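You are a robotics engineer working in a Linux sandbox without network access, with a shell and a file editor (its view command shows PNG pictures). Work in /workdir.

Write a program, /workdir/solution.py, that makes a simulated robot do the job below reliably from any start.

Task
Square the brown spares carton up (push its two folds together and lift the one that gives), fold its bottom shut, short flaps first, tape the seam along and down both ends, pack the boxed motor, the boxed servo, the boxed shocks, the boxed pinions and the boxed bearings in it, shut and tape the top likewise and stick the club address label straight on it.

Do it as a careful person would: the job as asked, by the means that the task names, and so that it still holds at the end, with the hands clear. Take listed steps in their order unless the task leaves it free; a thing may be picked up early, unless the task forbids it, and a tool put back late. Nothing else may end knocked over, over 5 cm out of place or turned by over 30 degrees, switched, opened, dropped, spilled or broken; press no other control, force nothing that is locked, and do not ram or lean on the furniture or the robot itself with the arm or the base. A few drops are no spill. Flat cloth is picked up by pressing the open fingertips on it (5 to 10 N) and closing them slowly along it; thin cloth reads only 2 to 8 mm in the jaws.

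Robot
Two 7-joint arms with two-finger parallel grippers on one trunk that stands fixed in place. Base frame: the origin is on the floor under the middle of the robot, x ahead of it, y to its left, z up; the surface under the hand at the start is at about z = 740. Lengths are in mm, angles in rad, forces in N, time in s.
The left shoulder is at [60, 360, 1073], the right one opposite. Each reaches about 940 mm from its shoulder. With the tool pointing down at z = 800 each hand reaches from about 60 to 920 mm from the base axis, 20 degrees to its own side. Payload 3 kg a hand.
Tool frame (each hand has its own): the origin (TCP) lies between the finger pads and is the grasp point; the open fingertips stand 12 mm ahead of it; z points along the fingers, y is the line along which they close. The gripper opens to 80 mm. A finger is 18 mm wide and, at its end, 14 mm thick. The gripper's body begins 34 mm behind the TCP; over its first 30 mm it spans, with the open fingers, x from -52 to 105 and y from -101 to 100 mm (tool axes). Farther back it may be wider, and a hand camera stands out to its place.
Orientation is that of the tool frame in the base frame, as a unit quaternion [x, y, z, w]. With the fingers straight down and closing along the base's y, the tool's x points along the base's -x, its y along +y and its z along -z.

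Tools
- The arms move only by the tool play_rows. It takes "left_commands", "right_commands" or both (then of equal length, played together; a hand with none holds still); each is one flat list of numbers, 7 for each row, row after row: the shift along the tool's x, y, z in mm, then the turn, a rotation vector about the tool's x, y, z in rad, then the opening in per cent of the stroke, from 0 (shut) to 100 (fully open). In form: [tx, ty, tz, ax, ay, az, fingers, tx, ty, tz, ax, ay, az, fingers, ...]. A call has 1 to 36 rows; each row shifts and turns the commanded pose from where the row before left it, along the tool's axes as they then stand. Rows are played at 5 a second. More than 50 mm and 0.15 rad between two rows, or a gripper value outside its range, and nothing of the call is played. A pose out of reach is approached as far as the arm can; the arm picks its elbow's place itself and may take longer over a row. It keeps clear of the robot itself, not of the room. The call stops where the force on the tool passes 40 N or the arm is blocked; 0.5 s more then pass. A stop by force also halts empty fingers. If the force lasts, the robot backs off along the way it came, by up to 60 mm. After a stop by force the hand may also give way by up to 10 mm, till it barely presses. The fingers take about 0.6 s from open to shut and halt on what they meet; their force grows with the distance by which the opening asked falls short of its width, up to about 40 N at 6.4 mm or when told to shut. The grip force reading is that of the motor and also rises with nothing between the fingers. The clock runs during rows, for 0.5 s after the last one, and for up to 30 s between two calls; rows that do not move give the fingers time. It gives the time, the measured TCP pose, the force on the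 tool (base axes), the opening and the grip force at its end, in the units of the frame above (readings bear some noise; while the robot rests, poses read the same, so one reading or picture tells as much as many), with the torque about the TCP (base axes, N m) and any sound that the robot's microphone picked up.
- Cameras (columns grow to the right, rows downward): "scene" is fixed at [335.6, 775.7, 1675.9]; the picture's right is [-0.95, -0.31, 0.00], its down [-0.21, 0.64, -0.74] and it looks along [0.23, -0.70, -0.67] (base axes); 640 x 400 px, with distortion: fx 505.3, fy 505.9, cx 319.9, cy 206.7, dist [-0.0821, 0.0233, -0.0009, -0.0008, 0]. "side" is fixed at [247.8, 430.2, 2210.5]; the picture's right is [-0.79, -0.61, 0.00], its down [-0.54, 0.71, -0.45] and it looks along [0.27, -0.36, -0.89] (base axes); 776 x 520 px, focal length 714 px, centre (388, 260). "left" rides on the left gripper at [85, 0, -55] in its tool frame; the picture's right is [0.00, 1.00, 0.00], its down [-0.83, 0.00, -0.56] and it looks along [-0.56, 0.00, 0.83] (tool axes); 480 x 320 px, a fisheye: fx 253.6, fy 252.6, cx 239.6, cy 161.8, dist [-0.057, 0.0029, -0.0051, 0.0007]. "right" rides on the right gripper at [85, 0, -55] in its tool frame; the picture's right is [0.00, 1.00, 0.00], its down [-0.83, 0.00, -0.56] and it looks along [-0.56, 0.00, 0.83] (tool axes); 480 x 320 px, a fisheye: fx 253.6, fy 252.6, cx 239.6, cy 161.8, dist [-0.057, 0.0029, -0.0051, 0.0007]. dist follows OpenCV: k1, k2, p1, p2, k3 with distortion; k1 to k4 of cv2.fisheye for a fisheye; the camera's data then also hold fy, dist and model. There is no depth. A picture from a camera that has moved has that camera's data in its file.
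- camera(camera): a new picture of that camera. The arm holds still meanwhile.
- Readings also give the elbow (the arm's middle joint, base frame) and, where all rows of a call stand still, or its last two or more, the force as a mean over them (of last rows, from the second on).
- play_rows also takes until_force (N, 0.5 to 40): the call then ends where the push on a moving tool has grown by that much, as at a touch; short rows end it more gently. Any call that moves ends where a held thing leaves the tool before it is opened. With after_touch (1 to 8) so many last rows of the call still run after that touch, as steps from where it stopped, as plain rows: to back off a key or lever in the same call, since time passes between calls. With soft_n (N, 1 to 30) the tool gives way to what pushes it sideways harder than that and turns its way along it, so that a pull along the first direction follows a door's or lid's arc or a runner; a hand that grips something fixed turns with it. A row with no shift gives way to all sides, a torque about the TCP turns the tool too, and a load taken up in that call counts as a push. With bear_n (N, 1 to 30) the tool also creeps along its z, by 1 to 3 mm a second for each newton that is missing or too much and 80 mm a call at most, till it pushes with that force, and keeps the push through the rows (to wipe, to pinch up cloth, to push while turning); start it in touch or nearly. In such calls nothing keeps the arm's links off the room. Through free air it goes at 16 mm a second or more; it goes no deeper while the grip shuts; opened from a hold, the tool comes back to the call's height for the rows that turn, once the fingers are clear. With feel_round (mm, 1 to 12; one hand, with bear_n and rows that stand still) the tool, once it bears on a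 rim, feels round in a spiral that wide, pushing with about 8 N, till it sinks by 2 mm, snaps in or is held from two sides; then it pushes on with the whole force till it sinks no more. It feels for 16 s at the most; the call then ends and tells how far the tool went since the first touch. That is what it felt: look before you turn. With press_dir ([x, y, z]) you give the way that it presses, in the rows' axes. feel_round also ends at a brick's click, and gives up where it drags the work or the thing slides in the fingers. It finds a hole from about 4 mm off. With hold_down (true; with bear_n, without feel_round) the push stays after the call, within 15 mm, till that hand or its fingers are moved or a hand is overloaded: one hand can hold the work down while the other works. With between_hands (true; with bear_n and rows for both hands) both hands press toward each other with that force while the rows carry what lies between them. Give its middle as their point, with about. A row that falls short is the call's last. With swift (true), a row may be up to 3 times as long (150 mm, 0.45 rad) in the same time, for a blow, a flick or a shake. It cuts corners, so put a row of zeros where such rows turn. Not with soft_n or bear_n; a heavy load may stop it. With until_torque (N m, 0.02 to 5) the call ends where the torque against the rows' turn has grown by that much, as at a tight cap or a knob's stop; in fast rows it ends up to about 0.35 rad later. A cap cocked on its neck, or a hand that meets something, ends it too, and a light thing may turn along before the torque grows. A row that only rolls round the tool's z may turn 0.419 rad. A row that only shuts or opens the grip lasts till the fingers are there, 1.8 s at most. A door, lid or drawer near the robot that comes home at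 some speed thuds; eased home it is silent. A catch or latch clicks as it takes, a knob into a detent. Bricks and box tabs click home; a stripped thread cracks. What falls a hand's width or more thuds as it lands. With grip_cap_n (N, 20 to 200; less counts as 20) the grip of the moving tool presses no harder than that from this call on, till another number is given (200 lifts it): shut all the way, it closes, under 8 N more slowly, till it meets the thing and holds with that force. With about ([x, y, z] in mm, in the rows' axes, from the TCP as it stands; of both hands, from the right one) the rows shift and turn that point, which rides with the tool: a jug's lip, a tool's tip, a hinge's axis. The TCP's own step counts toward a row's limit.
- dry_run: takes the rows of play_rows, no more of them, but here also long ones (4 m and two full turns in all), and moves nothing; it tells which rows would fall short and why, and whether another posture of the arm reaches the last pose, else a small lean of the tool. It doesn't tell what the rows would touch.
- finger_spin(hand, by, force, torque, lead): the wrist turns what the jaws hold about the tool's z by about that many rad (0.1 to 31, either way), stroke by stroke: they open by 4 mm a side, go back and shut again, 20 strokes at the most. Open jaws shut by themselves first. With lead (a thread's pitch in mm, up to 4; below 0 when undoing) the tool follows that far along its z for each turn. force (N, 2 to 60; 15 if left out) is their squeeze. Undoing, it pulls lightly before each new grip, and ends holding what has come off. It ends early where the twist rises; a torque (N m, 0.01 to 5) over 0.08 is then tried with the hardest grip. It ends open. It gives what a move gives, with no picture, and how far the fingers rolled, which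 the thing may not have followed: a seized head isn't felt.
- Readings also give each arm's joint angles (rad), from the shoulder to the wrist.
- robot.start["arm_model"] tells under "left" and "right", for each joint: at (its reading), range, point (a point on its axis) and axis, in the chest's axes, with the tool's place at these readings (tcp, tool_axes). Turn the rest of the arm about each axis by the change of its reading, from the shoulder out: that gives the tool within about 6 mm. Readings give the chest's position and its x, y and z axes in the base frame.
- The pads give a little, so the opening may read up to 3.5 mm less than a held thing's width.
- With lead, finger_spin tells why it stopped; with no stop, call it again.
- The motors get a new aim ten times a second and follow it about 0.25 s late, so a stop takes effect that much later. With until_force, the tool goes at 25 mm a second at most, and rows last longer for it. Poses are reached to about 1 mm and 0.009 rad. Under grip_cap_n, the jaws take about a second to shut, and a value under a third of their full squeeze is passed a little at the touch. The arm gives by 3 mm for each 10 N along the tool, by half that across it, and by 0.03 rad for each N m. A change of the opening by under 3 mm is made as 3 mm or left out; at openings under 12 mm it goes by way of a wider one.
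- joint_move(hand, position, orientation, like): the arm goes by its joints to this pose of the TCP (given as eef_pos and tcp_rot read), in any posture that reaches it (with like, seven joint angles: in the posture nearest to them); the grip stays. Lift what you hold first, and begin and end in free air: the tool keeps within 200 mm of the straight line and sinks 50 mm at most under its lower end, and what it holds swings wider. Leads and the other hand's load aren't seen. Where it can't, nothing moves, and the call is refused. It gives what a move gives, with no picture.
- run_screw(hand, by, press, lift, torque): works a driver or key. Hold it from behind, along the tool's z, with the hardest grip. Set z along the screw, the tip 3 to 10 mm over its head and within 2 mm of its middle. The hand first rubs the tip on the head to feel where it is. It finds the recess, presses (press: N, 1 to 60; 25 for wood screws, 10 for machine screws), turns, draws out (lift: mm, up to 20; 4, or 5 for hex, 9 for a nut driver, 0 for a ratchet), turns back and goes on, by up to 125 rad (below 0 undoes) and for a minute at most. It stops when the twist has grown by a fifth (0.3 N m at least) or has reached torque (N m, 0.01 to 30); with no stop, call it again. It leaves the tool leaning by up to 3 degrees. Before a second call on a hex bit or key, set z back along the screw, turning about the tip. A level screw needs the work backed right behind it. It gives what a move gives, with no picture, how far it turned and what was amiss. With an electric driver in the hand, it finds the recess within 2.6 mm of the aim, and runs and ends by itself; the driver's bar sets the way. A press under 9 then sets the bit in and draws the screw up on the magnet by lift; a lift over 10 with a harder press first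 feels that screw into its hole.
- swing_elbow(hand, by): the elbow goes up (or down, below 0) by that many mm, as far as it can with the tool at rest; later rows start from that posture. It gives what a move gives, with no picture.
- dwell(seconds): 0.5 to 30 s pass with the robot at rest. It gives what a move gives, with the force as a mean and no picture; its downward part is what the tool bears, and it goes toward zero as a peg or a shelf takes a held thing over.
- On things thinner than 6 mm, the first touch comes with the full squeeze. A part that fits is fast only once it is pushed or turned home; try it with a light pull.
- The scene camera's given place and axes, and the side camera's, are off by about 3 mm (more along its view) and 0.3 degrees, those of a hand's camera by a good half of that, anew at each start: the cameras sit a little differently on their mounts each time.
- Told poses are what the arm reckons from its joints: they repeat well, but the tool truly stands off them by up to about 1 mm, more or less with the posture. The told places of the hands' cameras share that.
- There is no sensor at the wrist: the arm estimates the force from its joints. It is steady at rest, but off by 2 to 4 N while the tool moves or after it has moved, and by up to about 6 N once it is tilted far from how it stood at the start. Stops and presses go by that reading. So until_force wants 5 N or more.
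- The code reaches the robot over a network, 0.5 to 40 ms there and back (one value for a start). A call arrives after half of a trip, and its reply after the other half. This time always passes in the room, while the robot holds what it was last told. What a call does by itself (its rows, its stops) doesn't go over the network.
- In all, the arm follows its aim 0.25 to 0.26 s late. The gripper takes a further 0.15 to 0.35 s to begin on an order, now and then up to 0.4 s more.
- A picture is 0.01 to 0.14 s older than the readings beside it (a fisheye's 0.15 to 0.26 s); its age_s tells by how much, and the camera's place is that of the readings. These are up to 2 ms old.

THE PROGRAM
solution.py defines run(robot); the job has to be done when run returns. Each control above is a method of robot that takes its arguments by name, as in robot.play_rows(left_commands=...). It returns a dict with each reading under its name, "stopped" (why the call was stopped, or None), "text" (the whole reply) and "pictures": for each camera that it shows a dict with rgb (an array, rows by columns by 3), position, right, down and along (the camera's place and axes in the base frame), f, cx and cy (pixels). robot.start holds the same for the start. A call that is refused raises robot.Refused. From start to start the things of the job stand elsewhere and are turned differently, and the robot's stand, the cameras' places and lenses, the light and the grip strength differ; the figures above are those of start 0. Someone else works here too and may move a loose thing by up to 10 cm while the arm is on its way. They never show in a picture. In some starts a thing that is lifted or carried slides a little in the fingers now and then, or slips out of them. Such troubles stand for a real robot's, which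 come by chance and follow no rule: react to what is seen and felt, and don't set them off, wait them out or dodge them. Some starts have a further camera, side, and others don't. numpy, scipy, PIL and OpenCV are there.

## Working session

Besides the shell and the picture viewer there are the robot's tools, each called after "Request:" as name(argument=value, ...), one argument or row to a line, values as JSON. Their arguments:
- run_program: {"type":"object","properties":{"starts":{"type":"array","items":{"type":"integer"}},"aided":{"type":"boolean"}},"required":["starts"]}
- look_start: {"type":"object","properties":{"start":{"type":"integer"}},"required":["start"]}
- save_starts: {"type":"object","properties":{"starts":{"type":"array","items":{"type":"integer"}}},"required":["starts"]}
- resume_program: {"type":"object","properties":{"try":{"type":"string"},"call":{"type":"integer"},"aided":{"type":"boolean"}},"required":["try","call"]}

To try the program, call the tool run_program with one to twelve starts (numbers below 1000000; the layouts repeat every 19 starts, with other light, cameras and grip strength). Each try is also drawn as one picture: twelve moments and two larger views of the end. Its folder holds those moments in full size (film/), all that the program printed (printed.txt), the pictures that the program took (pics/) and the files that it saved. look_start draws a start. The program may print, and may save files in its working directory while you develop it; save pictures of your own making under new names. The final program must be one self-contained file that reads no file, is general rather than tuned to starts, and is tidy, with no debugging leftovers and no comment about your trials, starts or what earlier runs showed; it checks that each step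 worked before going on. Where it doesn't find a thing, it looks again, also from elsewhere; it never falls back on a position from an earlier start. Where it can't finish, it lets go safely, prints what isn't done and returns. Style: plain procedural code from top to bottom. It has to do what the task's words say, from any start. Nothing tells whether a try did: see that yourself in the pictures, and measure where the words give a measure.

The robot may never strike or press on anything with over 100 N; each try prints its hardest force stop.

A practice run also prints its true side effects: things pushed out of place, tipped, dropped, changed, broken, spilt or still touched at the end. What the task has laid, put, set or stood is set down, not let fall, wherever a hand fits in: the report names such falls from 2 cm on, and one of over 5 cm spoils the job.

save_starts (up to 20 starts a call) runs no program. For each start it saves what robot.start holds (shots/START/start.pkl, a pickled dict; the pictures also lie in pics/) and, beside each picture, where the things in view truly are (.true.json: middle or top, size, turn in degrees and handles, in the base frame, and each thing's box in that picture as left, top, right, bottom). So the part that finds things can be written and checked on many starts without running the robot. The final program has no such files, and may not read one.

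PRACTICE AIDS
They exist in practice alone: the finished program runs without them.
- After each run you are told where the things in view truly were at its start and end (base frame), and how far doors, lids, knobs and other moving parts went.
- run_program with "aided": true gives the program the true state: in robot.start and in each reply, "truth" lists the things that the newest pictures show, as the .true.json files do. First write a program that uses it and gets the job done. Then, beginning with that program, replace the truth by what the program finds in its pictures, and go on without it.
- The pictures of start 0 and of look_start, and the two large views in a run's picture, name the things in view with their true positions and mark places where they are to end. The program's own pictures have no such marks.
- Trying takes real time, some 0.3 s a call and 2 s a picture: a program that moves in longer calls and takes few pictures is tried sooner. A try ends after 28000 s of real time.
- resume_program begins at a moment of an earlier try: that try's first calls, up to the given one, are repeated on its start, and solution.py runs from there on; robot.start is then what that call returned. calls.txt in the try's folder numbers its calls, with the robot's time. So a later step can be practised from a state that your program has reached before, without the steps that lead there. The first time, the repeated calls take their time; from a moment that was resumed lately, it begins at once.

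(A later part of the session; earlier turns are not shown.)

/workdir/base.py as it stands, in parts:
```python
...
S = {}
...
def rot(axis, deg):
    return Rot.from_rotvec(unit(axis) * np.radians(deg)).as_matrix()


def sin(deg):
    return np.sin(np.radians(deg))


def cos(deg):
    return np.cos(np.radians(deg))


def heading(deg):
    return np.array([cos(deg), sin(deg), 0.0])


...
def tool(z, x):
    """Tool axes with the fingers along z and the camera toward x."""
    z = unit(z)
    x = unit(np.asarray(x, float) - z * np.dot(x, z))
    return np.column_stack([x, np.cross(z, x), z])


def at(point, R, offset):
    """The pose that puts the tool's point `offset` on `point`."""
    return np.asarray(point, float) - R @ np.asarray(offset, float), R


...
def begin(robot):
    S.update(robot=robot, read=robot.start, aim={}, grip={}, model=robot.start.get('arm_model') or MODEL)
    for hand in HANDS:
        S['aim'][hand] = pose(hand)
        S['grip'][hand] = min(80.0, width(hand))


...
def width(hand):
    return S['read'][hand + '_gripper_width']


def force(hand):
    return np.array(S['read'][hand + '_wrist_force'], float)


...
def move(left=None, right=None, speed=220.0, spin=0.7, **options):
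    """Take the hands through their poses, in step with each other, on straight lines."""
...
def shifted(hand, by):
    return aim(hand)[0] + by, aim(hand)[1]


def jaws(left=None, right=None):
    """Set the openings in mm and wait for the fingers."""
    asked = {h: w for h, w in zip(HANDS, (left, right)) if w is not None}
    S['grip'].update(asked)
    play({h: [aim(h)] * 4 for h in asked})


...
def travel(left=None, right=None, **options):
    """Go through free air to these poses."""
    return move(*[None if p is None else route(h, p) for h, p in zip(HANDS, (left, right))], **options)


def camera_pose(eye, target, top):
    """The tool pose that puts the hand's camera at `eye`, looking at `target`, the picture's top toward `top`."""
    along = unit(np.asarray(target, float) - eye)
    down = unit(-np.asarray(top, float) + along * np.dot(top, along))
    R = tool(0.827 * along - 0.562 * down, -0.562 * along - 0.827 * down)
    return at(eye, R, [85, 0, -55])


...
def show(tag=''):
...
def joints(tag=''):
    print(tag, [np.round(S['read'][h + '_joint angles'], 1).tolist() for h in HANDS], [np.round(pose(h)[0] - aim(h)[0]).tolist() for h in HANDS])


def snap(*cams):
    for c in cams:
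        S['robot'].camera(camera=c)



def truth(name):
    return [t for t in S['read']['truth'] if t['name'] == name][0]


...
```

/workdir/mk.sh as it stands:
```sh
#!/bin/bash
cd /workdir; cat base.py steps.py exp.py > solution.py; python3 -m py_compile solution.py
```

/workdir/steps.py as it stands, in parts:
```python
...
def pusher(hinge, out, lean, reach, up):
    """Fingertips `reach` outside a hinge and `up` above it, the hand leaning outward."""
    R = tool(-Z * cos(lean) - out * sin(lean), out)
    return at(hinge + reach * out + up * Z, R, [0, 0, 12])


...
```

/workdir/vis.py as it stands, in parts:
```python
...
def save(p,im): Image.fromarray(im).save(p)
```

```bash
cd /workdir
cat >> steps.py <<'E'


ROLLER = np.array([-184.0, -33.0, 0.0])


def gun_pose(point, lean):
    """The roller's middle at a point, the handle leaning toward the robot."""
    return at(point, rot(Y, -lean) @ tool(Y, Z), ROLLER)


def take_gun(centre, yaw):
    gx, gy = heading(yaw), heading(yaw + 90)
    grip = np.array([*centre[:2], 767.0]) - 42 * gx - 19 * gy, tool(-Z, -gx)
    S['grip'].update(right=60)
    travel(right=(grip[0] + 200 * Z, grip[1]))
    move(right=grip, speed=150)
    jaws(right=0)
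    move(right=(grip[0] + 260 * Z, grip[1]), speed=150)
    return grip


def hold_flaps(top, sink=3.5):
    down = lambda up: pusher(top - 78 * X, -X, 30, 0, up)
    S['grip'].update(left=60)
    travel(left=down(90))
    move(left=[down(50), down(4 + 4.5 - sink)], speed=50)
E
cat > exp.py <<'E'
STAGE=0
FAKE=False
def run(robot):
    begin(robot)
    top=np.array([567,-81,912.])
    take_gun([674,-398],10); print(width('right'))
    travel(right=gun_pose(top+150*X+90*Z-60*Y,-10)); joints()
    hold_flaps(top); show('held'); 
    move(right=gun_pose(top+130*X-50*Z,-15),speed=100); joints()
    snap('side','left','right')
    f0=force('right')
    for d in (120,116,113,111):
        move(right=gun_pose(top+d*X-50*Z,-15),speed=30); show(str(d)); print(force('right')-f0)
        if force('right')[0]-f0[0]>7: break
    for z in (-30,-10):
        move(right=gun_pose(top+d*X+z*Z,-15),speed=30); show('z%d'%z)
    snap('side','left','right')
E
./mk.sh
```

```text
(no output)
```

Request:
resume_program(
  try="025_start8",
  call=47,
  aided=true,
)

```text
start 8: the program ran to its end; ended at 160 s after 20 calls; force stops 0; side effects: spares carton back bottom is still touched; spares carton front bottom is still touched; carton gun is still touched; picture: runs/026_start8/film.png
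truly, at the start (base frame, mm): brown spares carton middle [549.0, -82.0, 742.0], turned -92.0 degrees; boxed motor middle [483.0, 188.0, 760.0], turned 128.0 degrees; brown spares carton inside top [504.0, -81.0, 813.0], turned -92.0 degrees; boxed servo middle [605.0, 142.0, 753.0], turned -39.0 degrees; boxed shocks middle [710.0, 103.0, 751.0], turned 34.0 degrees; boxed pinions middle [419.0, 65.0, 750.0], turned -47.0 degrees; boxed bearings middle [762.0, -72.0, 752.0], turned -163.0 degrees; club address label middle [848.0, 153.0, 815.0], turned -89.0 degrees; brown spares carton back top flap middle [630.0, -225.0, 751.0], turned to 0.0 degrees (shut 90.0, open 0.0); brown spares carton right top flap middle [625.0, -255.0, 744.0], turned to -0.0 degrees (shut 90.0, open 0.0); brown spares carton back wall middle [544.0, -222.0, 751.0], turned to 178.0 degrees (shut 90.0, open 0.0); brown spares carton right wall middle [543.0, -253.0, 744.0], turned to 2.0 degrees (shut 90.0, open 0.0); red tape gun middle [674.0, -398.0, 769.0], turned 10.0 degrees; brown spares carton front top flap middle [635.0, -85.0, 742.0], turned to 0.0 degrees (shut 90.0, open 0.0); brown spares carton back bottom flap middle [458.0, -219.0, 751.0], turned to 0.0 degrees (shut 90.0, open 0.0); brown spares carton left top flap middle [632.0, -55.0, 748.0], turned to 0.0 degrees (shut 90.0, open 0.0)
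truly, at the end (base frame, mm): brown spares carton middle [566.0, -153.0, 862.0], turned 0.0 degrees; boxed motor middle [483.0, 188.0, 760.0], turned 128.0 degrees; brown spares carton inside top [566.0, -81.0, 906.0], turned 0.0 degrees; boxed servo middle [553.0, 177.0, 753.0], turned -36.0 degrees; boxed shocks middle [710.0, 103.0, 751.0], turned 34.0 degrees; boxed pinions middle [419.0, 65.0, 750.0], turned -47.0 degrees; boxed bearings middle [762.0, -72.0, 752.0], turned -163.0 degrees; club address label middle [848.0, 153.0, 815.0], turned -89.0 degrees; brown spares carton left bottom flap middle [500.0, -81.0, 909.0], turned to 89.4 degrees (shut 90.0, open 0.0); red tape gun middle [765.0, -82.0, 1028.0], turned 177.0 degrees; brown spares carton left wall middle [464.0, -81.0, 861.0], turned to 89.8 degrees (shut 90.0, open 0.0); brown spares carton front bottom flap middle [566.0, -117.0, 916.0], turned to 85.1 degrees (shut 90.0, open 0.0); brown spares carton back bottom flap middle [566.0, -45.0, 915.0], turned to 85.9 degrees (shut 90.0, open 0.0); brown spares carton back wall middle [566.0, -9.0, 862.0], turned to 90.2 degrees (shut 90.0, open 0.0); brown spares carton right bottom flap middle [632.0, -81.0, 909.0], turned to 89.4 degrees (shut 90.0, open 0.0); brown spares carton left top flap middle [465.0, -81.0, 779.0], turned to -0.0 degrees (shut 90.0, open 0.0)
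truly, parts that move: brown spares carton back top flap turns from 90 (shut) to 0 (open) degrees: 0 at the start, 0 to 0.7 on the way, 0.7 at the end; brown spares carton right top flap turns from 90 (shut) to 0 (open) degrees: -0 at the start, -0 to -0 on the way, 0 at the end; brown spares carton back wall turns from 90 (shut) to 0 (open) degrees: 178 at the start, 46.1 to 178 on the way, 90.2 at the end; brown spares carton right wall turns from 90 (shut) to 0 (open) degrees: 2 at the start, 2 to 133.9 on the way, 89.6 at the end; brown spares carton front top flap turns from 90 (shut) to 0 (open) degrees: 0 at the start, 0 to 2.1 on the way, 0.4 at the end; brown spares carton back bottom flap turns from 90 (shut) to 0 (open) degrees: 0 at the start, -93.8 to 85.9 on the way, 85.9 at the end; brown spares carton left top flap turns from 90 (shut) to 0 (open) degrees: 0 at the start, 0 to 0 on the way, -0 at the end; brown spares carton left wall turns from 90 (shut) to 0 (open) degrees: 2 at the start, 2 to 99 on the way, 89.8 at the end
22.0
 [[-0.4, 0.3, 1.0, 2.0, -0.1, 0.9, -0.9], [-0.2, 0.6, 0.3, 1.3, 1.4, 1.4, 1.4]] [[-0.0, -0.0, 0.0], [-0.0, 1.0, 1.0]]
held C[567, -153, 861] y0 t90 I[567, -81, 906] y0 Kbf=85 Kw=90 fbf=84 lbf=89 ltf=0 lw=90 rbf=89 | L [ 0 -1 10] R [ 0 -1 -4]
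 [[0.3, 0.3, 0.6, 2.1, -1.1, 0.6, 1.7], [-0.1, 0.8, 0.3, 1.4, 1.4, 1.3, 1.2]] [[-1.0, -1.0, 5.0], [1.0, 1.0, 1.0]]
120 C[567, -153, 861] y0 t90 I[567, -81, 906] y0 Kbf=86 Kw=90 fbf=85 lbf=89 ltf=0 lw=90 rbf=89 | L [ 0 -1 10] R [ 1 -1 -5]
[ 1.8  0.4 -0.5]
116 C[567, -153, 861] y0 t90 I[567, -81, 906] y0 Kbf=86 Kw=90 fbf=85 lbf=89 ltf=0 lw=90 rbf=89 | L [ 0 -1  9] R [ 1  0 -5]
[ 1.4  0.6 -0.5]
113 C[567, -153, 861] y0 t90 I[567, -81, 906] y0 Kbf=86 Kw=90 fbf=85 lbf=89 ltf=0 lw=90 rbf=89 | L [ 0 -1  9] R [ 2 -1 -5]
[ 2.2  0.2 -0.5]
111 C[567, -153, 862] y0 t90 I[567, -81, 906] y0 Kbf=86 Kw=90 fbf=85 lbf=89 ltf=0 lw=90 rbf=89 | L [ 0 -1  9] R [ 3 -1 -4]
[3.5 0.  0.8]
z-30 C[566, -153, 862] y0 t90 I[566, -81, 906] y0 Kbf=86 Kw=90 fbf=85 lbf=89 ltf=0 lw=90 rbf=89 | L [-1 -1 10] R [ 2 -2 -6]
z-10 C[566, -153, 862] y0 t90 I[566, -81, 906] y0 Kbf=86 Kw=90 fbf=85 lbf=89 ltf=0 lw=90 rbf=89 | L [-1  0 10] R [ 3 -2 -6]
```

```bash
cd /workdir; d=$(ls -d runs/* | tail -1); tail -16 $d/calls.txt | tr '\n' ';'; python3 - <<'E'
from PIL import Image
import glob
d=sorted(glob.glob('runs/*'))[-1]
f=sorted(glob.glob(d+'/pics/*.png'))[-3:]; print(f)
ims=[Image.open(x) for x in f]
ims[0]=ims[0].crop((260,60,620,300)).resize((480,320))
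W=Image.new('RGB',(480*3,320))
for i,m in enumerate(ims): W.paste(m,(480*i,0))
W.save('v/a.png')
E
```

```text
52 147.2 s play_rows;53 150.1 s play_rows;54 152.4 s play_rows;55 154.5 s play_rows;56 154.6 s camera;57 154.6 s camera;58 154.6 s camera;59 155.5 s play_rows;60 156.3 s play_rows;61 157.0 s play_rows;62 157.7 s play_rows;63 159.0 s play_rows;64 160.3 s play_rows;65 160.3 s camera;66 160.4 s camera;67 160.4 s camera;['runs/026_start8/pics/082_side.png', 'runs/026_start8/pics/083_left.png', 'runs/026_start8/pics/084_right.png']
```

View /workdir/v/a.png

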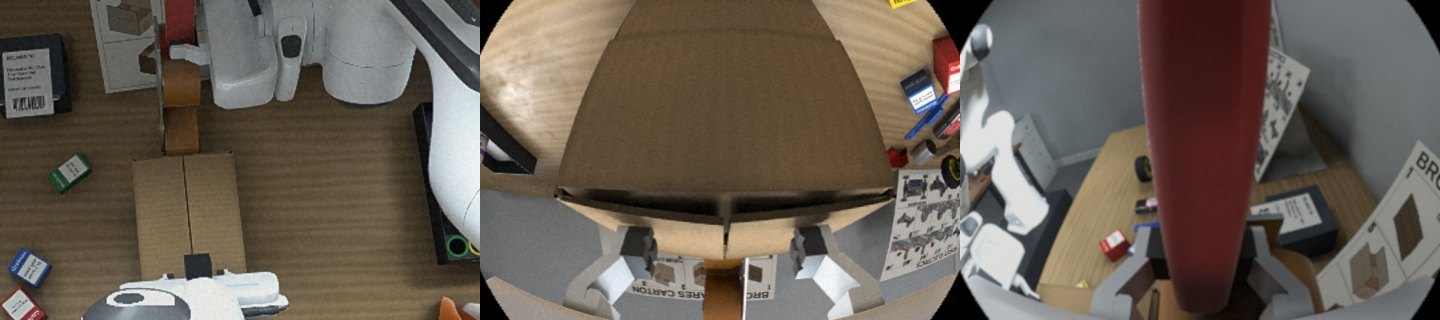

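```bash
cd /workdir; cat > exp.py <<'E'
STAGE=0
FAKE=False
def g(tag):
    r=S['read']; t=[x for x in r.get('truth',[]) if 'gun' in x['name']]
    print(tag,'w',r['right_gripper_width'],'F',np.round(force('right')-S['f0']),'T',np.round(r['right_ft_torque'],2),'L',np.round(force('left')), [(x['name'],x.get('centre')) for x in r.get('truth',[]) if 'tape' in x['name']], r.get('sound',''))
def run(robot):
    begin(robot); S['grip'].update(right=0,left=60)
    top=np.array([567,-81,912.]); S['f0']=force('right')
    move(left=shifted('left',-6*Z),speed=20); show('held')
    for d in (112,106,100):
        move(right=gun_pose(top+d*X-50*Z,-15),speed=30); g(str(d))
    move(right=gun_pose(top+d*X-5*Z,-15),speed=25); g('up')
    move(right=[gun_pose(top+d*X+6*Z,-12),gun_pose(top+95*X+12*Z,-8),gun_pose(top+80*X+12*Z,0)],speed=20); g('edge'); snap('side','left')
    move(right=gun_pose(top+40*X+12*Z,10),speed=25); g('top'); show()
    move(right=gun_pose(top+20*X+12*Z,10),speed=25); g('top'); snap('side','left')
    move(right=gun_pose(top+20*X+40*Z,10),speed=25); g('lifted'); snap('side','left','scene')
E
./mk.sh
```

```text
(no output)
```

Request:
resume_program(
  try="026_start8",
  call=55,
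  aided=true,
)

```text
start 8: the program ran to its end; ended at 172 s after 16 calls; force stops 0; side effects: spares carton back bottom is still touched; spares carton front bottom is still touched; carton gun is still touched; picture: runs/027_start8/film.png
truly, at the start (base frame, mm): brown spares carton middle [549.0, -82.0, 742.0], turned -92.0 degrees; boxed motor middle [483.0, 188.0, 760.0], turned 128.0 degrees; brown spares carton inside top [504.0, -81.0, 813.0], turned -92.0 degrees; boxed servo middle [605.0, 142.0, 753.0], turned -39.0 degrees; boxed shocks middle [710.0, 103.0, 751.0], turned 34.0 degrees; boxed pinions middle [419.0, 65.0, 750.0], turned -47.0 degrees; boxed bearings middle [762.0, -72.0, 752.0], turned -163.0 degrees; club address label middle [848.0, 153.0, 815.0], turned -89.0 degrees; brown spares carton back top flap middle [630.0, -225.0, 751.0], turned to 0.0 degrees (shut 90.0, open 0.0); brown spares carton right top flap middle [625.0, -255.0, 744.0], turned to -0.0 degrees (shut 90.0, open 0.0); brown spares carton back wall middle [544.0, -222.0, 751.0], turned to 178.0 degrees (shut 90.0, open 0.0); brown spares carton right wall middle [543.0, -253.0, 744.0], turned to 2.0 degrees (shut 90.0, open 0.0); red tape gun middle [674.0, -398.0, 769.0], turned 10.0 degrees; brown spares carton front top flap middle [635.0, -85.0, 742.0], turned to 0.0 degrees (shut 90.0, open 0.0); brown spares carton back bottom flap middle [458.0, -219.0, 751.0], turned to 0.0 degrees (shut 90.0, open 0.0); brown spares carton left top flap middle [632.0, -55.0, 748.0], turned to 0.0 degrees (shut 90.0, open 0.0)
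truly, at the end (base frame, mm): brown spares carton middle [567.0, -153.0, 861.0], turned 0.0 degrees; boxed motor middle [483.0, 188.0, 760.0], turned 128.0 degrees; brown spares carton inside top [567.0, -81.0, 906.0], turned 0.0 degrees; boxed servo middle [553.0, 177.0, 753.0], turned -36.0 degrees; boxed shocks middle [710.0, 103.0, 751.0], turned 34.0 degrees; boxed pinions middle [419.0, 65.0, 750.0], turned -47.0 degrees; boxed bearings middle [762.0, -72.0, 752.0], turned -163.0 degrees; club address label middle [848.0, 153.0, 815.0], turned -89.0 degrees; brown spares carton left bottom flap middle [501.0, -81.0, 908.0], turned to 90.0 degrees (shut 90.0, open 0.0); brown spares carton left wall middle [465.0, -81.0, 861.0], turned to 89.8 degrees (shut 90.0, open 0.0); red tape gun middle [611.0, -83.0, 1100.0], turned 1.0 degrees; brown spares carton front bottom flap middle [567.0, -117.0, 912.0], turned to 90.3 degrees (shut 90.0, open 0.0); brown spares carton back bottom flap middle [567.0, -45.0, 912.0], turned to 90.3 degrees (shut 90.0, open 0.0); brown spares carton back wall middle [567.0, -9.0, 861.0], turned to 90.2 degrees (shut 90.0, open 0.0); brown spares carton left top flap middle [465.0, -81.0, 779.0], turned to -0.0 degrees (shut 90.0, open 0.0); brown spares carton right bottom flap middle [633.0, -81.0, 908.0], turned to 90.0 degrees (shut 90.0, open 0.0)
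truly, parts that move: brown spares carton back top flap turns from 90 (shut) to 0 (open) degrees: 0 at the start, 0 to 1 on the way, 1 at the end; brown spares carton right top flap turns from 90 (shut) to 0 (open) degrees: -0 at the start, -0 to -0 on the way, 0 at the end; brown spares carton back wall turns from 90 (shut) to 0 (open) degrees: 178 at the start, 90.2 to 178 on the way, 90.2 at the end; brown spares carton right wall turns from 90 (shut) to 0 (open) degrees: 2 at the start, 2 to 2 on the way, 2 at the end; brown spares carton front top flap turns from 90 (shut) to 0 (open) degrees: 0 at the start, 0 to 1.1 on the way, 1 at the end; brown spares carton back bottom flap turns from 90 (shut) to 0 (open) degrees: 0 at the start, 0 to 90.3 on the way, 90.3 at the end; brown spares carton left top flap turns from 90 (shut) to 0 (open) degrees: 0 at the start, 0 to 0 on the way, -0 at the end; brown spares carton front bottom flap turns from 90 (shut) to 0 (open) degrees: 45.7 at the start, 45.7 to 90.3 on the way, 90.3 at the end
held C[567, -153, 861] y0 t90 I[567, -81, 906] y0 Kbf=90 Kw=90 fbf=90 ftf=1 lbf=90 ltf=0 lw=90 rbf=90 | L [ 0  0 15] R [ 0 -1 -5]
112 w 22.0 F [ 5.  0. -1.] T [ 0.44 -0.66  0.1 ] L [ 0.  0. 15.] [('red tape gun', [766.0, -83.0, 987.0])] 
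  !! heard: rip
106 w 22.4 F [6. 0. 1.] T [ 0.42 -0.78 -0.07] L [-0.  0. 15.] [('red tape gun', [762.0, -83.0, 987.0])] 
100 w 23.0 F [ 6. -1.  1.] T [ 0.37 -0.98  0.03] L [-0.  0. 15.] [('red tape gun', [757.0, -83.0, 988.0])] 
up w 23.2 F [ 4.  0. -2.] T [ 0.48 -0.69 -0.21] L [-1.  0. 16.] [('red tape gun', [757.0, -83.0, 1032.0])] 
  !! heard: rip, rip, rip
edge w 22.0 F [2. 0. 2.] T [ 0.47 -0.15 -0.03] L [ 0. -1. 15.] [('red tape gun', [697.0, -83.0, 1066.0])] 
  !! heard: rip, rip
top w 21.9 F [2. 0. 3.] T [ 0.5  -0.04  0.04] L [ 0. -1. 15.] [('red tape gun', [631.0, -83.0, 1073.0])] 
 C[567, -153, 861] y0 t90 I[567, -81, 906] y0 Kbf=90 Kw=90 fbf=90 lbf=90 ltf=0 lw=90 rbf=90 | L [ 0 -1 15] R [ 2 -1 -1]
  !! heard: rip
top w 21.9 F [3. 0. 5.] T [0.52 0.03 0.08] L [ 1. -1. 15.] [('red tape gun', [611.0, -83.0, 1073.0])] 
lifted w 21.9 F [ 0.  0. -2.] T [ 0.63 -0.05 -0.21] L [-0. -1. 16.] [('red tape gun', [611.0, -83.0, 1100.0])]
```

```bash
cd /workdir; cat > last.py <<'E'
import sys,glob
from PIL import Image
d=sorted(glob.glob('runs/*'))[-1]
n=int(sys.argv[1]); cols=int(sys.argv[2]); crop=eval(sys.argv[3]) if len(sys.argv)>3 else (260,60,620,300)
f=sorted(glob.glob(d+'/pics/*.png'))[-n:]
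ims=[Image.open(x) for x in f]
ims=[(m.crop(crop) if 'side' in x else m).resize((480,320),Image.LANCZOS) for m,x in zip(ims,f)]
W=Image.new('RGB',(480*cols,320*((n+cols-1)//cols)))
for i,m in enumerate(ims): W.paste(m,(480*(i%cols),320*(i//cols)))
W.save('v/a.png'); print([x.split('/')[-1] for x in f])
E
python3 last.py 5 3
```

```text
['086_side.png', '087_left.png', '089_side.png', '090_left.png', '091_scene.png']
```

View /workdir/v/a.png

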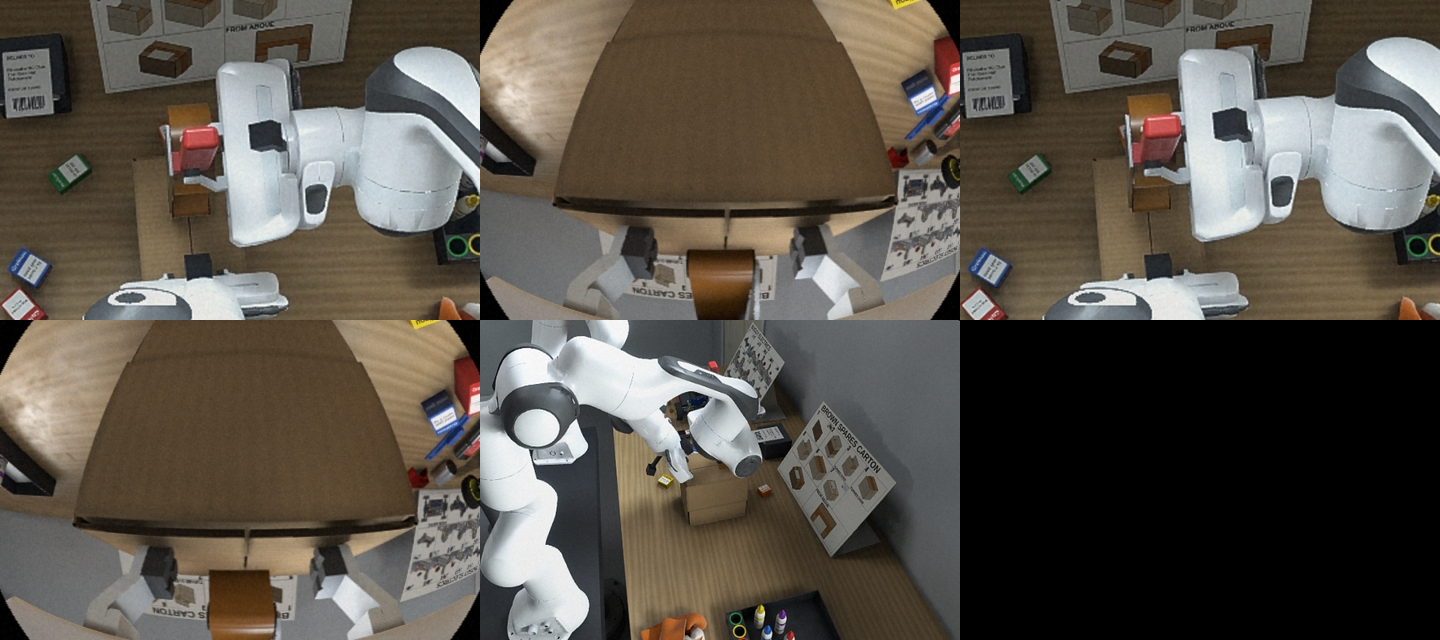

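```bash
cd /workdir
d=runs/027_start8; tail -16 $d/calls.txt | tr '\n' ';'
cat > exp.py <<'E'
STAGE=0
FAKE=False
def g(tag):
    r=S['read']
    print(tag,'w',r['right_gripper_width'],'F',np.round(force('right')-S['f0']),'T',np.round(r['right_ft_torque'],1)[1],'L',np.round(force('left')))
def run(robot):
    begin(robot); S['grip'].update(right=0,left=60)
    top=np.array([567,-81,912.]); S['f0']=np.array([0,-1,-5.])
    move(right=gun_pose(top+15*X+11*Z,10),speed=25)
    move(left=shifted('left',30*Z),speed=60); show('let go')
    move(left=shifted('left',40*Z-60*X))
    side=lambda out,up: pusher(top+58*Y,Y,40,out,up)
    S['grip'].update(left=80)
    travel(left=pusher(top-150*X+130*Y,heading(140),30,0,60)); joints()
    travel(left=side(60,50))
    move(left=[side(0,25),side(0,3.5)],speed=50); show('side')
    move(right=[gun_pose(top-60*X+11*Z,30),gun_pose(top-100*X+11*Z,45)],speed=30,spin=.3); g('end'); show()
    arc=[gun_pose(top-102*X+np.interp(t,[0,90],[11,6])*(cos(t)*Z-sin(t)*X),45+t/9) for t in range(0,91,15)]
    move(right=arc,speed=20); g('corner'); joints()
    move(right=gun_pose(top-108*X-30*Z,55),speed=25); g('30'); 
    move(right=gun_pose(top-108*X-60*Z,55),speed=25); g('60'); show(); joints()
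    for l in (45,38,31,24):
        move(right=gun_pose(top-np.interp(l,[24,40],[114,108])*X-60*Z,l),speed=25); g('lean%d'%l)
    move(right=gun_pose(top-116*X-66*Z,24),speed=25); g('pull')
    move(right=gun_pose(top-150*X-60*Z,24),speed=25); g('off'); snap('side')
E
./mk.sh
```

```text
56 155.4 s play_rows;57 156.8 s play_rows;58 157.5 s play_rows;59 158.2 s play_rows;60 160.5 s play_rows;61 165.0 s play_rows;62 165.1 s camera;63 165.1 s camera;64 168.6 s play_rows;65 169.9 s play_rows;66 170.0 s camera;67 170.0 s camera;68 171.7 s play_rows;69 171.7 s camera;70 171.8 s camera;71 171.8 s camera;
```

Request:
resume_program(
  try="027_start8",
  call=65,
  aided=true,
)

```text
start 8: the program ran to its end; ended at 204 s after 18 calls; force stops 1, the hardest at 43 N; side effects: spares carton back bottom is still touched; carton gun is still touched; picture: runs/028_start8/film.png
truly, at the start (base frame, mm): brown spares carton middle [549.0, -82.0, 742.0], turned -92.0 degrees; boxed motor middle [483.0, 188.0, 760.0], turned 128.0 degrees; brown spares carton inside top [504.0, -81.0, 813.0], turned -92.0 degrees; boxed servo middle [605.0, 142.0, 753.0], turned -39.0 degrees; boxed shocks middle [710.0, 103.0, 751.0], turned 34.0 degrees; boxed pinions middle [419.0, 65.0, 750.0], turned -47.0 degrees; boxed bearings middle [762.0, -72.0, 752.0], turned -163.0 degrees; club address label middle [848.0, 153.0, 815.0], turned -89.0 degrees; brown spares carton back top flap middle [630.0, -225.0, 751.0], turned to 0.0 degrees (shut 90.0, open 0.0); brown spares carton right top flap middle [625.0, -255.0, 744.0], turned to -0.0 degrees (shut 90.0, open 0.0); brown spares carton back wall middle [544.0, -222.0, 751.0], turned to 178.0 degrees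 (shut 90.0, open 0.0); brown spares carton right wall middle [543.0, -253.0, 744.0], turned to 2.0 degrees (shut 90.0, open 0.0); red tape gun middle [674.0, -398.0, 769.0], turned 10.0 degrees; brown spares carton front top flap middle [635.0, -85.0, 742.0], turned to 0.0 degrees (shut 90.0, open 0.0); brown spares carton back bottom flap middle [458.0, -219.0, 751.0], turned to 0.0 degrees (shut 90.0, open 0.0); brown spares carton left top flap middle [632.0, -55.0, 748.0], turned to 0.0 degrees (shut 90.0, open 0.0)
truly, at the end (base frame, mm): brown spares carton middle [578.0, -151.0, 862.0], turned 2.0 degrees; boxed motor middle [483.0, 188.0, 760.0], turned 128.0 degrees; brown spares carton inside top [576.0, -79.0, 906.0], turned 2.0 degrees; boxed servo middle [553.0, 177.0, 753.0], turned -36.0 degrees; boxed pinions middle [419.0, 65.0, 750.0], turned -47.0 degrees; boxed bearings middle [762.0, -72.0, 752.0], turned -163.0 degrees; club address label middle [848.0, 153.0, 815.0], turned -89.0 degrees; brown spares carton back bottom flap middle [575.0, -43.0, 912.0], turned to 90.2 degrees (shut 90.0, open 0.0); red tape gun middle [400.0, -83.0, 1012.0], turned -2.0 degrees; brown spares carton back wall middle [574.0, -7.0, 861.0], turned to 90.2 degrees (shut 90.0, open 0.0); brown spares carton left bottom flap middle [510.0, -81.0, 908.0], turned to 90.0 degrees (shut 90.0, open 0.0); brown spares carton right bottom flap middle [642.0, -77.0, 908.0], turned to 90.0 degrees (shut 90.0, open 0.0); brown spares carton front bottom flap middle [577.0, -115.0, 912.0], turned to 90.3 degrees (shut 90.0, open 0.0); brown spares carton left wall middle [474.0, -82.0, 861.0], turned to 89.8 degrees (shut 90.0, open 0.0); brown spares carton left top flap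 middle [474.0, -82.0, 779.0], turned to -0.0 degrees (shut 90.0, open 0.0); brown spares carton right top flap middle [678.0, -76.0, 779.0], turned to 0.0 degrees (shut 90.0, open 0.0)
truly, parts that move: brown spares carton back top flap turns from 90 (shut) to 0 (open) degrees: 0 at the start, 0 to 0 on the way, 0 at the end; brown spares carton right top flap turns from 90 (shut) to 0 (open) degrees: -0 at the start, -0 to -0 on the way, 0 at the end; brown spares carton back wall turns from 90 (shut) to 0 (open) degrees: 178 at the start, 90.2 to 178 on the way, 90.2 at the end; brown spares carton right wall turns from 90 (shut) to 0 (open) degrees: 2 at the start, 2 to 89.8 on the way, 89.8 at the end; brown spares carton front top flap turns from 90 (shut) to 0 (open) degrees: 0 at the start, 0 to 0 on the way, 0 at the end; brown spares carton back bottom flap turns from 90 (shut) to 0 (open) degrees: 0 at the start, 0 to 90.3 on the way, 90.2 at the end; brown spares carton left top flap turns from 90 (shut) to 0 (open) degrees: 0 at the start, 0 to 0 on the way, -0 at the end; brown spares carton left bottom flap turns from 90 (shut) to 0 (open) degrees: 89.4 at the start, 89.4 to 90 on the way, 90 at the end
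let go C[567, -152, 861] y0 t90 I[567, -81, 906] y0 Kbf=90 Kw=90 fbf=90 lbf=90 ltf=0 lw=90 rbf=90 | L [ 0  0 -1] R [ 1 -1  7]
 [[0.7, -0.2, 0.0, 2.8, -0.0, 0.0, 0.0], [-0.2, 0.2, 0.4, 2.2, 1.6, 1.4, 0.6]] [[-0.0, 1.0, -6.0], [1.0, 0.0, 2.0]]
side C[567, -153, 861] y0 t90 I[567, -82, 906] y0 Kbf=90 Kw=90 fbf=90 lbf=90 lw=90 rbf=90 rw=90 | L [-6  1 28] R [ 1 -1  7]
  !! heard: rip, rip, rip, rip
  !! heard: rip, rip, rip
end w 22.2 F [2. 0. 5.] T -0.6 L [-4. -0. 27.]
 C[567, -153, 861] y0 t90 I[567, -81, 906] y0 Kbf=90 Kw=90 fbf=90 lbf=90 lw=90 rbf=90 rw=90 | L [-4  0 27] R [ 2 -1  0]
corner w 22.0 F [-14.  -1.  19.] T -0.5 L [-2. -0. 26.]
 [[1.2, 0.5, -0.8, 2.0, 1.4, 0.9, -2.0], [-0.1, -0.5, 0.5, 3.0, 1.9, 1.6, -0.4]] [[0.0, 2.0, 4.0], [-4.0, 2.0, 2.0]]
  !! stopped in row 6 (right hand): the force on the tool passed its limit at 43 N (the readings are from after the stop); the commanded pose is now the measured one
30 w 22.8 F [-0.  1.  0.] T 0.2 L [-0. -2.  5.]
60 w 23.0 F [-1. -1.  1.] T 0.1 L [-1. -1.  6.]
 C[578, -151, 862] y2 t90 I[576, -79, 906] y2 Kbf=90 Kw=90 fbf=90 lbf=90 lw=90 rbf=90 rw=90 | L [-1 -1  6] R [-1 -2 -4]
 [[1.2, 0.5, -0.8, 2.0, 1.4, 0.9, -2.0], [-0.2, -0.2, 0.5, 2.9, 1.9, 1.5, -0.6]] [[7.0, 4.0, 4.0], [1.0, 0.0, 1.0]]
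lean45 w 23.0 F [-1. -0. -1.] T 0.1 L [-1. -1.  7.]
lean38 w 23.0 F [-1. -0. -2.] T 0.1 L [-1. -1.  6.]
lean31 w 23.0 F [-1.  0. -0.] T 0.1 L [-1. -1.  6.]
lean24 w 22.8 F [-2.  0. -0.] T -0.0 L [-0. -0.  6.]
pull w 22.8 F [ 0. -0.  1.] T -0.0 L [-1. -1.  6.]
off w 22.6 F [ 2. -0.  0.] T -0.0 L [-1. -1.  6.]
```

```bash
cd /workdir; python3 - <<'E'
from PIL import Image
import glob
d='runs/028_start8'
f=sorted(glob.glob(d+'/pics/*.png'))[-1]; print(sorted(glob.glob(d+'/film/*')))
a=Image.open(f).crop((260,60,620,420)).resize((600,600),Image.LANCZOS)
b=Image.open(d+'/film.png'); print(b.size)
b=b.crop((0,b.size[1]-b.size[0]//3,b.size[0],b.size[1]))
W=Image.new('RGB',(600+1200,600)); W.paste(a,(0,0)); W.paste(b.resize((1200,400)),(600,0)); W.save('v/a.png')
E
```

```text
['runs/028_start8/film/00_152s.png', 'runs/028_start8/film/01_152s.png', 'runs/028_start8/film/02_161s.png', 'runs/028_start8/film/03_161s.png', 'runs/028_start8/film/04_170s.png', 'runs/028_start8/film/05_170s.png', 'runs/028_start8/film/06_183s.png', 'runs/028_start8/film/07_183s.png', 'runs/028_start8/film/08_194s.png', 'runs/028_start8/film/09_194s.png', 'runs/028_start8/film/10_204s.png', 'runs/028_start8/film/11_204s.png']
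(1280, 1000)
```

View /workdir/v/a.png

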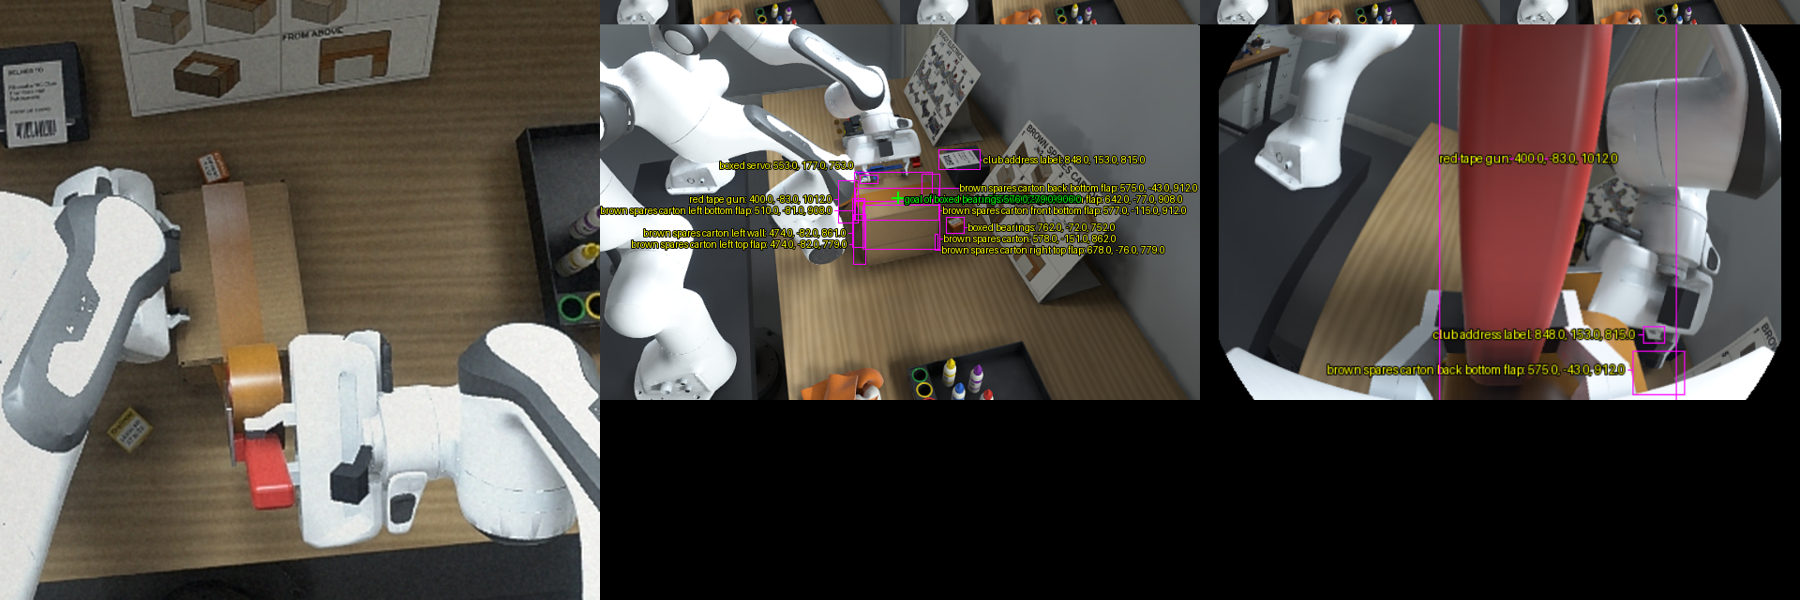

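```bash
cd /workdir; cat >> steps.py <<'E'


def inspect(top):
    move(left=shifted('left', 80 * Z + 60 * Y))
    for eye, up in ((top + [-215, 90, 40], -Z), (top + [190, 110, 50], -Z)):
        target = top + np.sign(eye[0] - top[0]) * 104 * X - 30 * Z
        q = camera_pose(eye, target, up)
        travel(left=pusher(top + 220 * Y, Y, 10, 0, 130))
        travel(left=(q[0] + 80 * Z, q[1])); move(left=q); joints()
        snap('left')
E
cat > exp.py <<'E'
STAGE=0
FAKE=False
def run(robot):
    begin(robot); S['grip'].update(right=0,left=80)
    top=np.array([576,-79,912.])
    move(right=gun_pose(top-150*X+60*Z,24),speed=60)
    move(right=gun_pose(top-50*X+100*Z-200*Y,0),speed=120); snap('side')
    inspect(top)
E
./mk.sh
```

```text
(no output)
```

Request:
resume_program(
  try="028_start8",
  call=82,
  aided=true,
)

```text
start 8: the program ran to its end; ended at 219 s after 12 calls; force stops 1, the hardest at 43 N; side effects: carton gun is still touched; picture: runs/029_start8/film.png
truly, at the start (base frame, mm): brown spares carton middle [549.0, -82.0, 742.0], turned -92.0 degrees; boxed motor middle [483.0, 188.0, 760.0], turned 128.0 degrees; brown spares carton inside top [504.0, -81.0, 813.0], turned -92.0 degrees; boxed servo middle [605.0, 142.0, 753.0], turned -39.0 degrees; boxed shocks middle [710.0, 103.0, 751.0], turned 34.0 degrees; boxed pinions middle [419.0, 65.0, 750.0], turned -47.0 degrees; boxed bearings middle [762.0, -72.0, 752.0], turned -163.0 degrees; club address label middle [848.0, 153.0, 815.0], turned -89.0 degrees; brown spares carton back top flap middle [630.0, -225.0, 751.0], turned to 0.0 degrees (shut 90.0, open 0.0); brown spares carton right top flap middle [625.0, -255.0, 744.0], turned to -0.0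 degrees (shut 90.0, open 0.0); brown spares carton back wall middle [544.0, -222.0, 751.0], turned to 178.0 degrees (shut 90.0, open 0.0); brown spares carton right wall middle [543.0, -253.0, 744.0], turned to 2.0 degrees (shut 90.0, open 0.0); red tape gun middle [674.0, -398.0, 769.0], turned 10.0 degrees; brown spares carton front top flap middle [635.0, -85.0, 742.0], turned to 0.0 degrees (shut 90.0, open 0.0); brown spares carton back bottom flap middle [458.0, -219.0, 751.0], turned to 0.0 degrees (shut 90.0, open 0.0); brown spares carton left top flap middle [632.0, -55.0, 748.0], turned to 0.0 degrees (shut 90.0, open 0.0)
truly, at the end (base frame, mm): brown spares carton middle [578.0, -150.0, 861.0], turned 2.0 degrees; boxed motor middle [483.0, 188.0, 760.0], turned 128.0 degrees; brown spares carton inside top [576.0, -79.0, 906.0], turned 2.0 degrees; boxed servo middle [553.0, 177.0, 753.0], turned -36.0 degrees; boxed shocks middle [710.0, 103.0, 751.0], turned 34.0 degrees; boxed pinions middle [419.0, 65.0, 750.0], turned -47.0 degrees; boxed bearings middle [762.0, -72.0, 752.0], turned -163.0 degrees; club address label middle [848.0, 153.0, 815.0], turned -89.0 degrees; red tape gun middle [577.0, -282.0, 1161.0], turned -115.0 degrees; brown spares carton right bottom flap middle [642.0, -77.0, 908.0], turned to 89.9 degrees (shut 90.0, open 0.0); brown spares carton right wall middle [678.0, -75.0, 861.0], turned to 89.8 degrees (shut 90.0, open 0.0); brown spares carton back bottom flap middle [575.0, -42.0, 912.0], turned to 90.2 degrees (shut 90.0, open 0.0); brown spares carton front bottom flap middle [577.0, -115.0, 912.0], turned to 90.3 degrees (shut 90.0, open 0.0); brown spares carton back wall middle [574.0, -7.0, 861.0], turned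 to 90.2 degrees (shut 90.0, open 0.0); brown spares carton right top flap middle [678.0, -76.0, 779.0], turned to 0.0 degrees (shut 90.0, open 0.0); brown spares carton left bottom flap middle [510.0, -81.0, 908.0], turned to 89.9 degrees (shut 90.0, open 0.0)
truly, parts that move: brown spares carton back top flap turns from 90 (shut) to 0 (open) degrees: 0 at the start, 0 to 0.5 on the way, 0.5 at the end; brown spares carton right top flap turns from 90 (shut) to 0 (open) degrees: -0 at the start, -0 to -0 on the way, 0 at the end; brown spares carton back wall turns from 90 (shut) to 0 (open) degrees: 178 at the start, 90.2 to 178 on the way, 90.2 at the end; brown spares carton right wall turns from 90 (shut) to 0 (open) degrees: 2 at the start, 2 to 89.8 on the way, 89.8 at the end; brown spares carton front top flap turns from 90 (shut) to 0 (open) degrees: 0 at the start, 0 to 0.7 on the way, 0.7 at the end; brown spares carton back bottom flap turns from 90 (shut) to 0 (open) degrees: 0 at the start, 0 to 90.3 on the way, 90.2 at the end; brown spares carton left top flap turns from 90 (shut) to 0 (open) degrees: 0 at the start, 0 to 0 on the way, -0 at the end; brown spares carton left bottom flap turns from 90 (shut) to 0 (open) degrees: 90 at the start, 89.9 to 90 on the way, 89.9 at the end
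  !! heard: snap
 [[1.3, 0.1, -0.5, 2.5, -0.2, 0.0, 0.4], [-0.4, -0.0, 0.1, 2.2, 1.4, 1.8, 1.0]] [[-0.0, 1.0, -1.0], [0.0, -1.0, -1.0]]
 [[0.6, 0.9, -0.3, 1.0, 0.7, 1.4, -2.0], [-0.4, -0.0, 0.1, 2.2, 1.4, 1.8, 1.0]] [[-0.0, -0.0, -1.0], [1.0, -1.0, -1.0]]
```

```bash
cd /workdir; python3 last.py 3 3
```

```text
['111_side.png', '117_left.png', '121_left.png']
```

View /workdir/v/a.png

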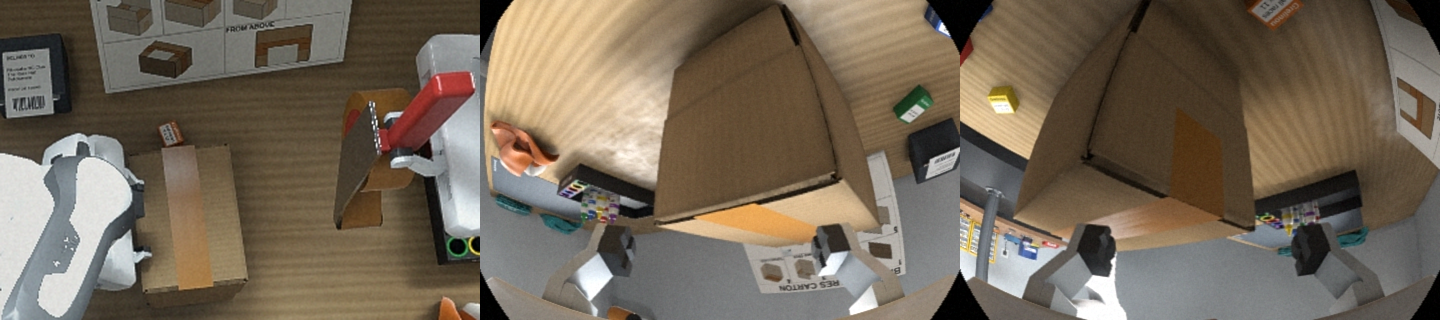

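```bash
cd /workdir; tail -18 runs/028_start8/calls.txt | tr '\n' ';'
cat > exp.py <<'E'
STAGE=0
FAKE=False
def g(tag):
    r=S['read']
    print(tag,'w',r['right_gripper_width'],'F',np.round(force('right')-S['f0']),'T',np.round(r['right_ft_torque'],1)[1],'L',np.round(force('left')), truth('brown spares carton inside')['top'][0])
def run(robot):
    begin(robot); S['grip'].update(right=0,left=80)
    top=np.array([567,-81,912.]); S['f0']=np.array([0,-1,-5.])
    S['aim']['left']=pusher(top+58*Y,Y,40,0,3.5); S['aim']['right']=gun_pose(top-100*X+11*Z,45)
    move(left=shifted('left',1.5*Z)); g('l')
    K=top-104*X+2*Z
    arc=[gun_pose(K+(12-np.interp(t,[0,30,45,60,90],[3,.5,0,1,5]))*(cos(t)*Z-sin(t)*X),45) for t in range(0,91,15)]
    move(right=arc[:4],speed=20); g('45')
    move(right=arc[4:],speed=20); g('corner'); joints()
    move(right=gun_pose(K-6*X-30*Z,47),speed=25); g('30'); 
    move(right=gun_pose(K-6*X-62*Z,47),speed=25); g('60'); joints()
    for l in (40,33,26,19):
        move(right=gun_pose(K-np.interp(l,[19,40],[13,6])*X-62*Z,l),speed=25); g('lean%d'%l)
    move(right=gun_pose(K-13*X-68*Z,19),speed=25); g('pull')
    move(right=gun_pose(K-45*X-62*Z,19),speed=25); g('off')
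    move(right=gun_pose(K-45*X+40*Z,19),speed=60); g('up')
    move(right=gun_pose(top-50*X+100*Z-200*Y,0),speed=120); snap('side')
    inspect(top)
E
./mk.sh
```

```text
66 170.7 s play_rows;67 171.8 s play_rows;68 172.7 s play_rows;69 174.2 s play_rows;70 176.4 s play_rows;71 178.8 s play_rows;72 183.1 s play_rows;73 187.4 s play_rows;74 190.3 s play_rows;75 192.3 s play_rows;76 194.2 s play_rows;77 196.1 s play_rows;78 197.7 s play_rows;79 199.2 s play_rows;80 200.7 s play_rows;81 201.6 s play_rows;82 203.5 s play_rows;83 203.6 s camera;
```

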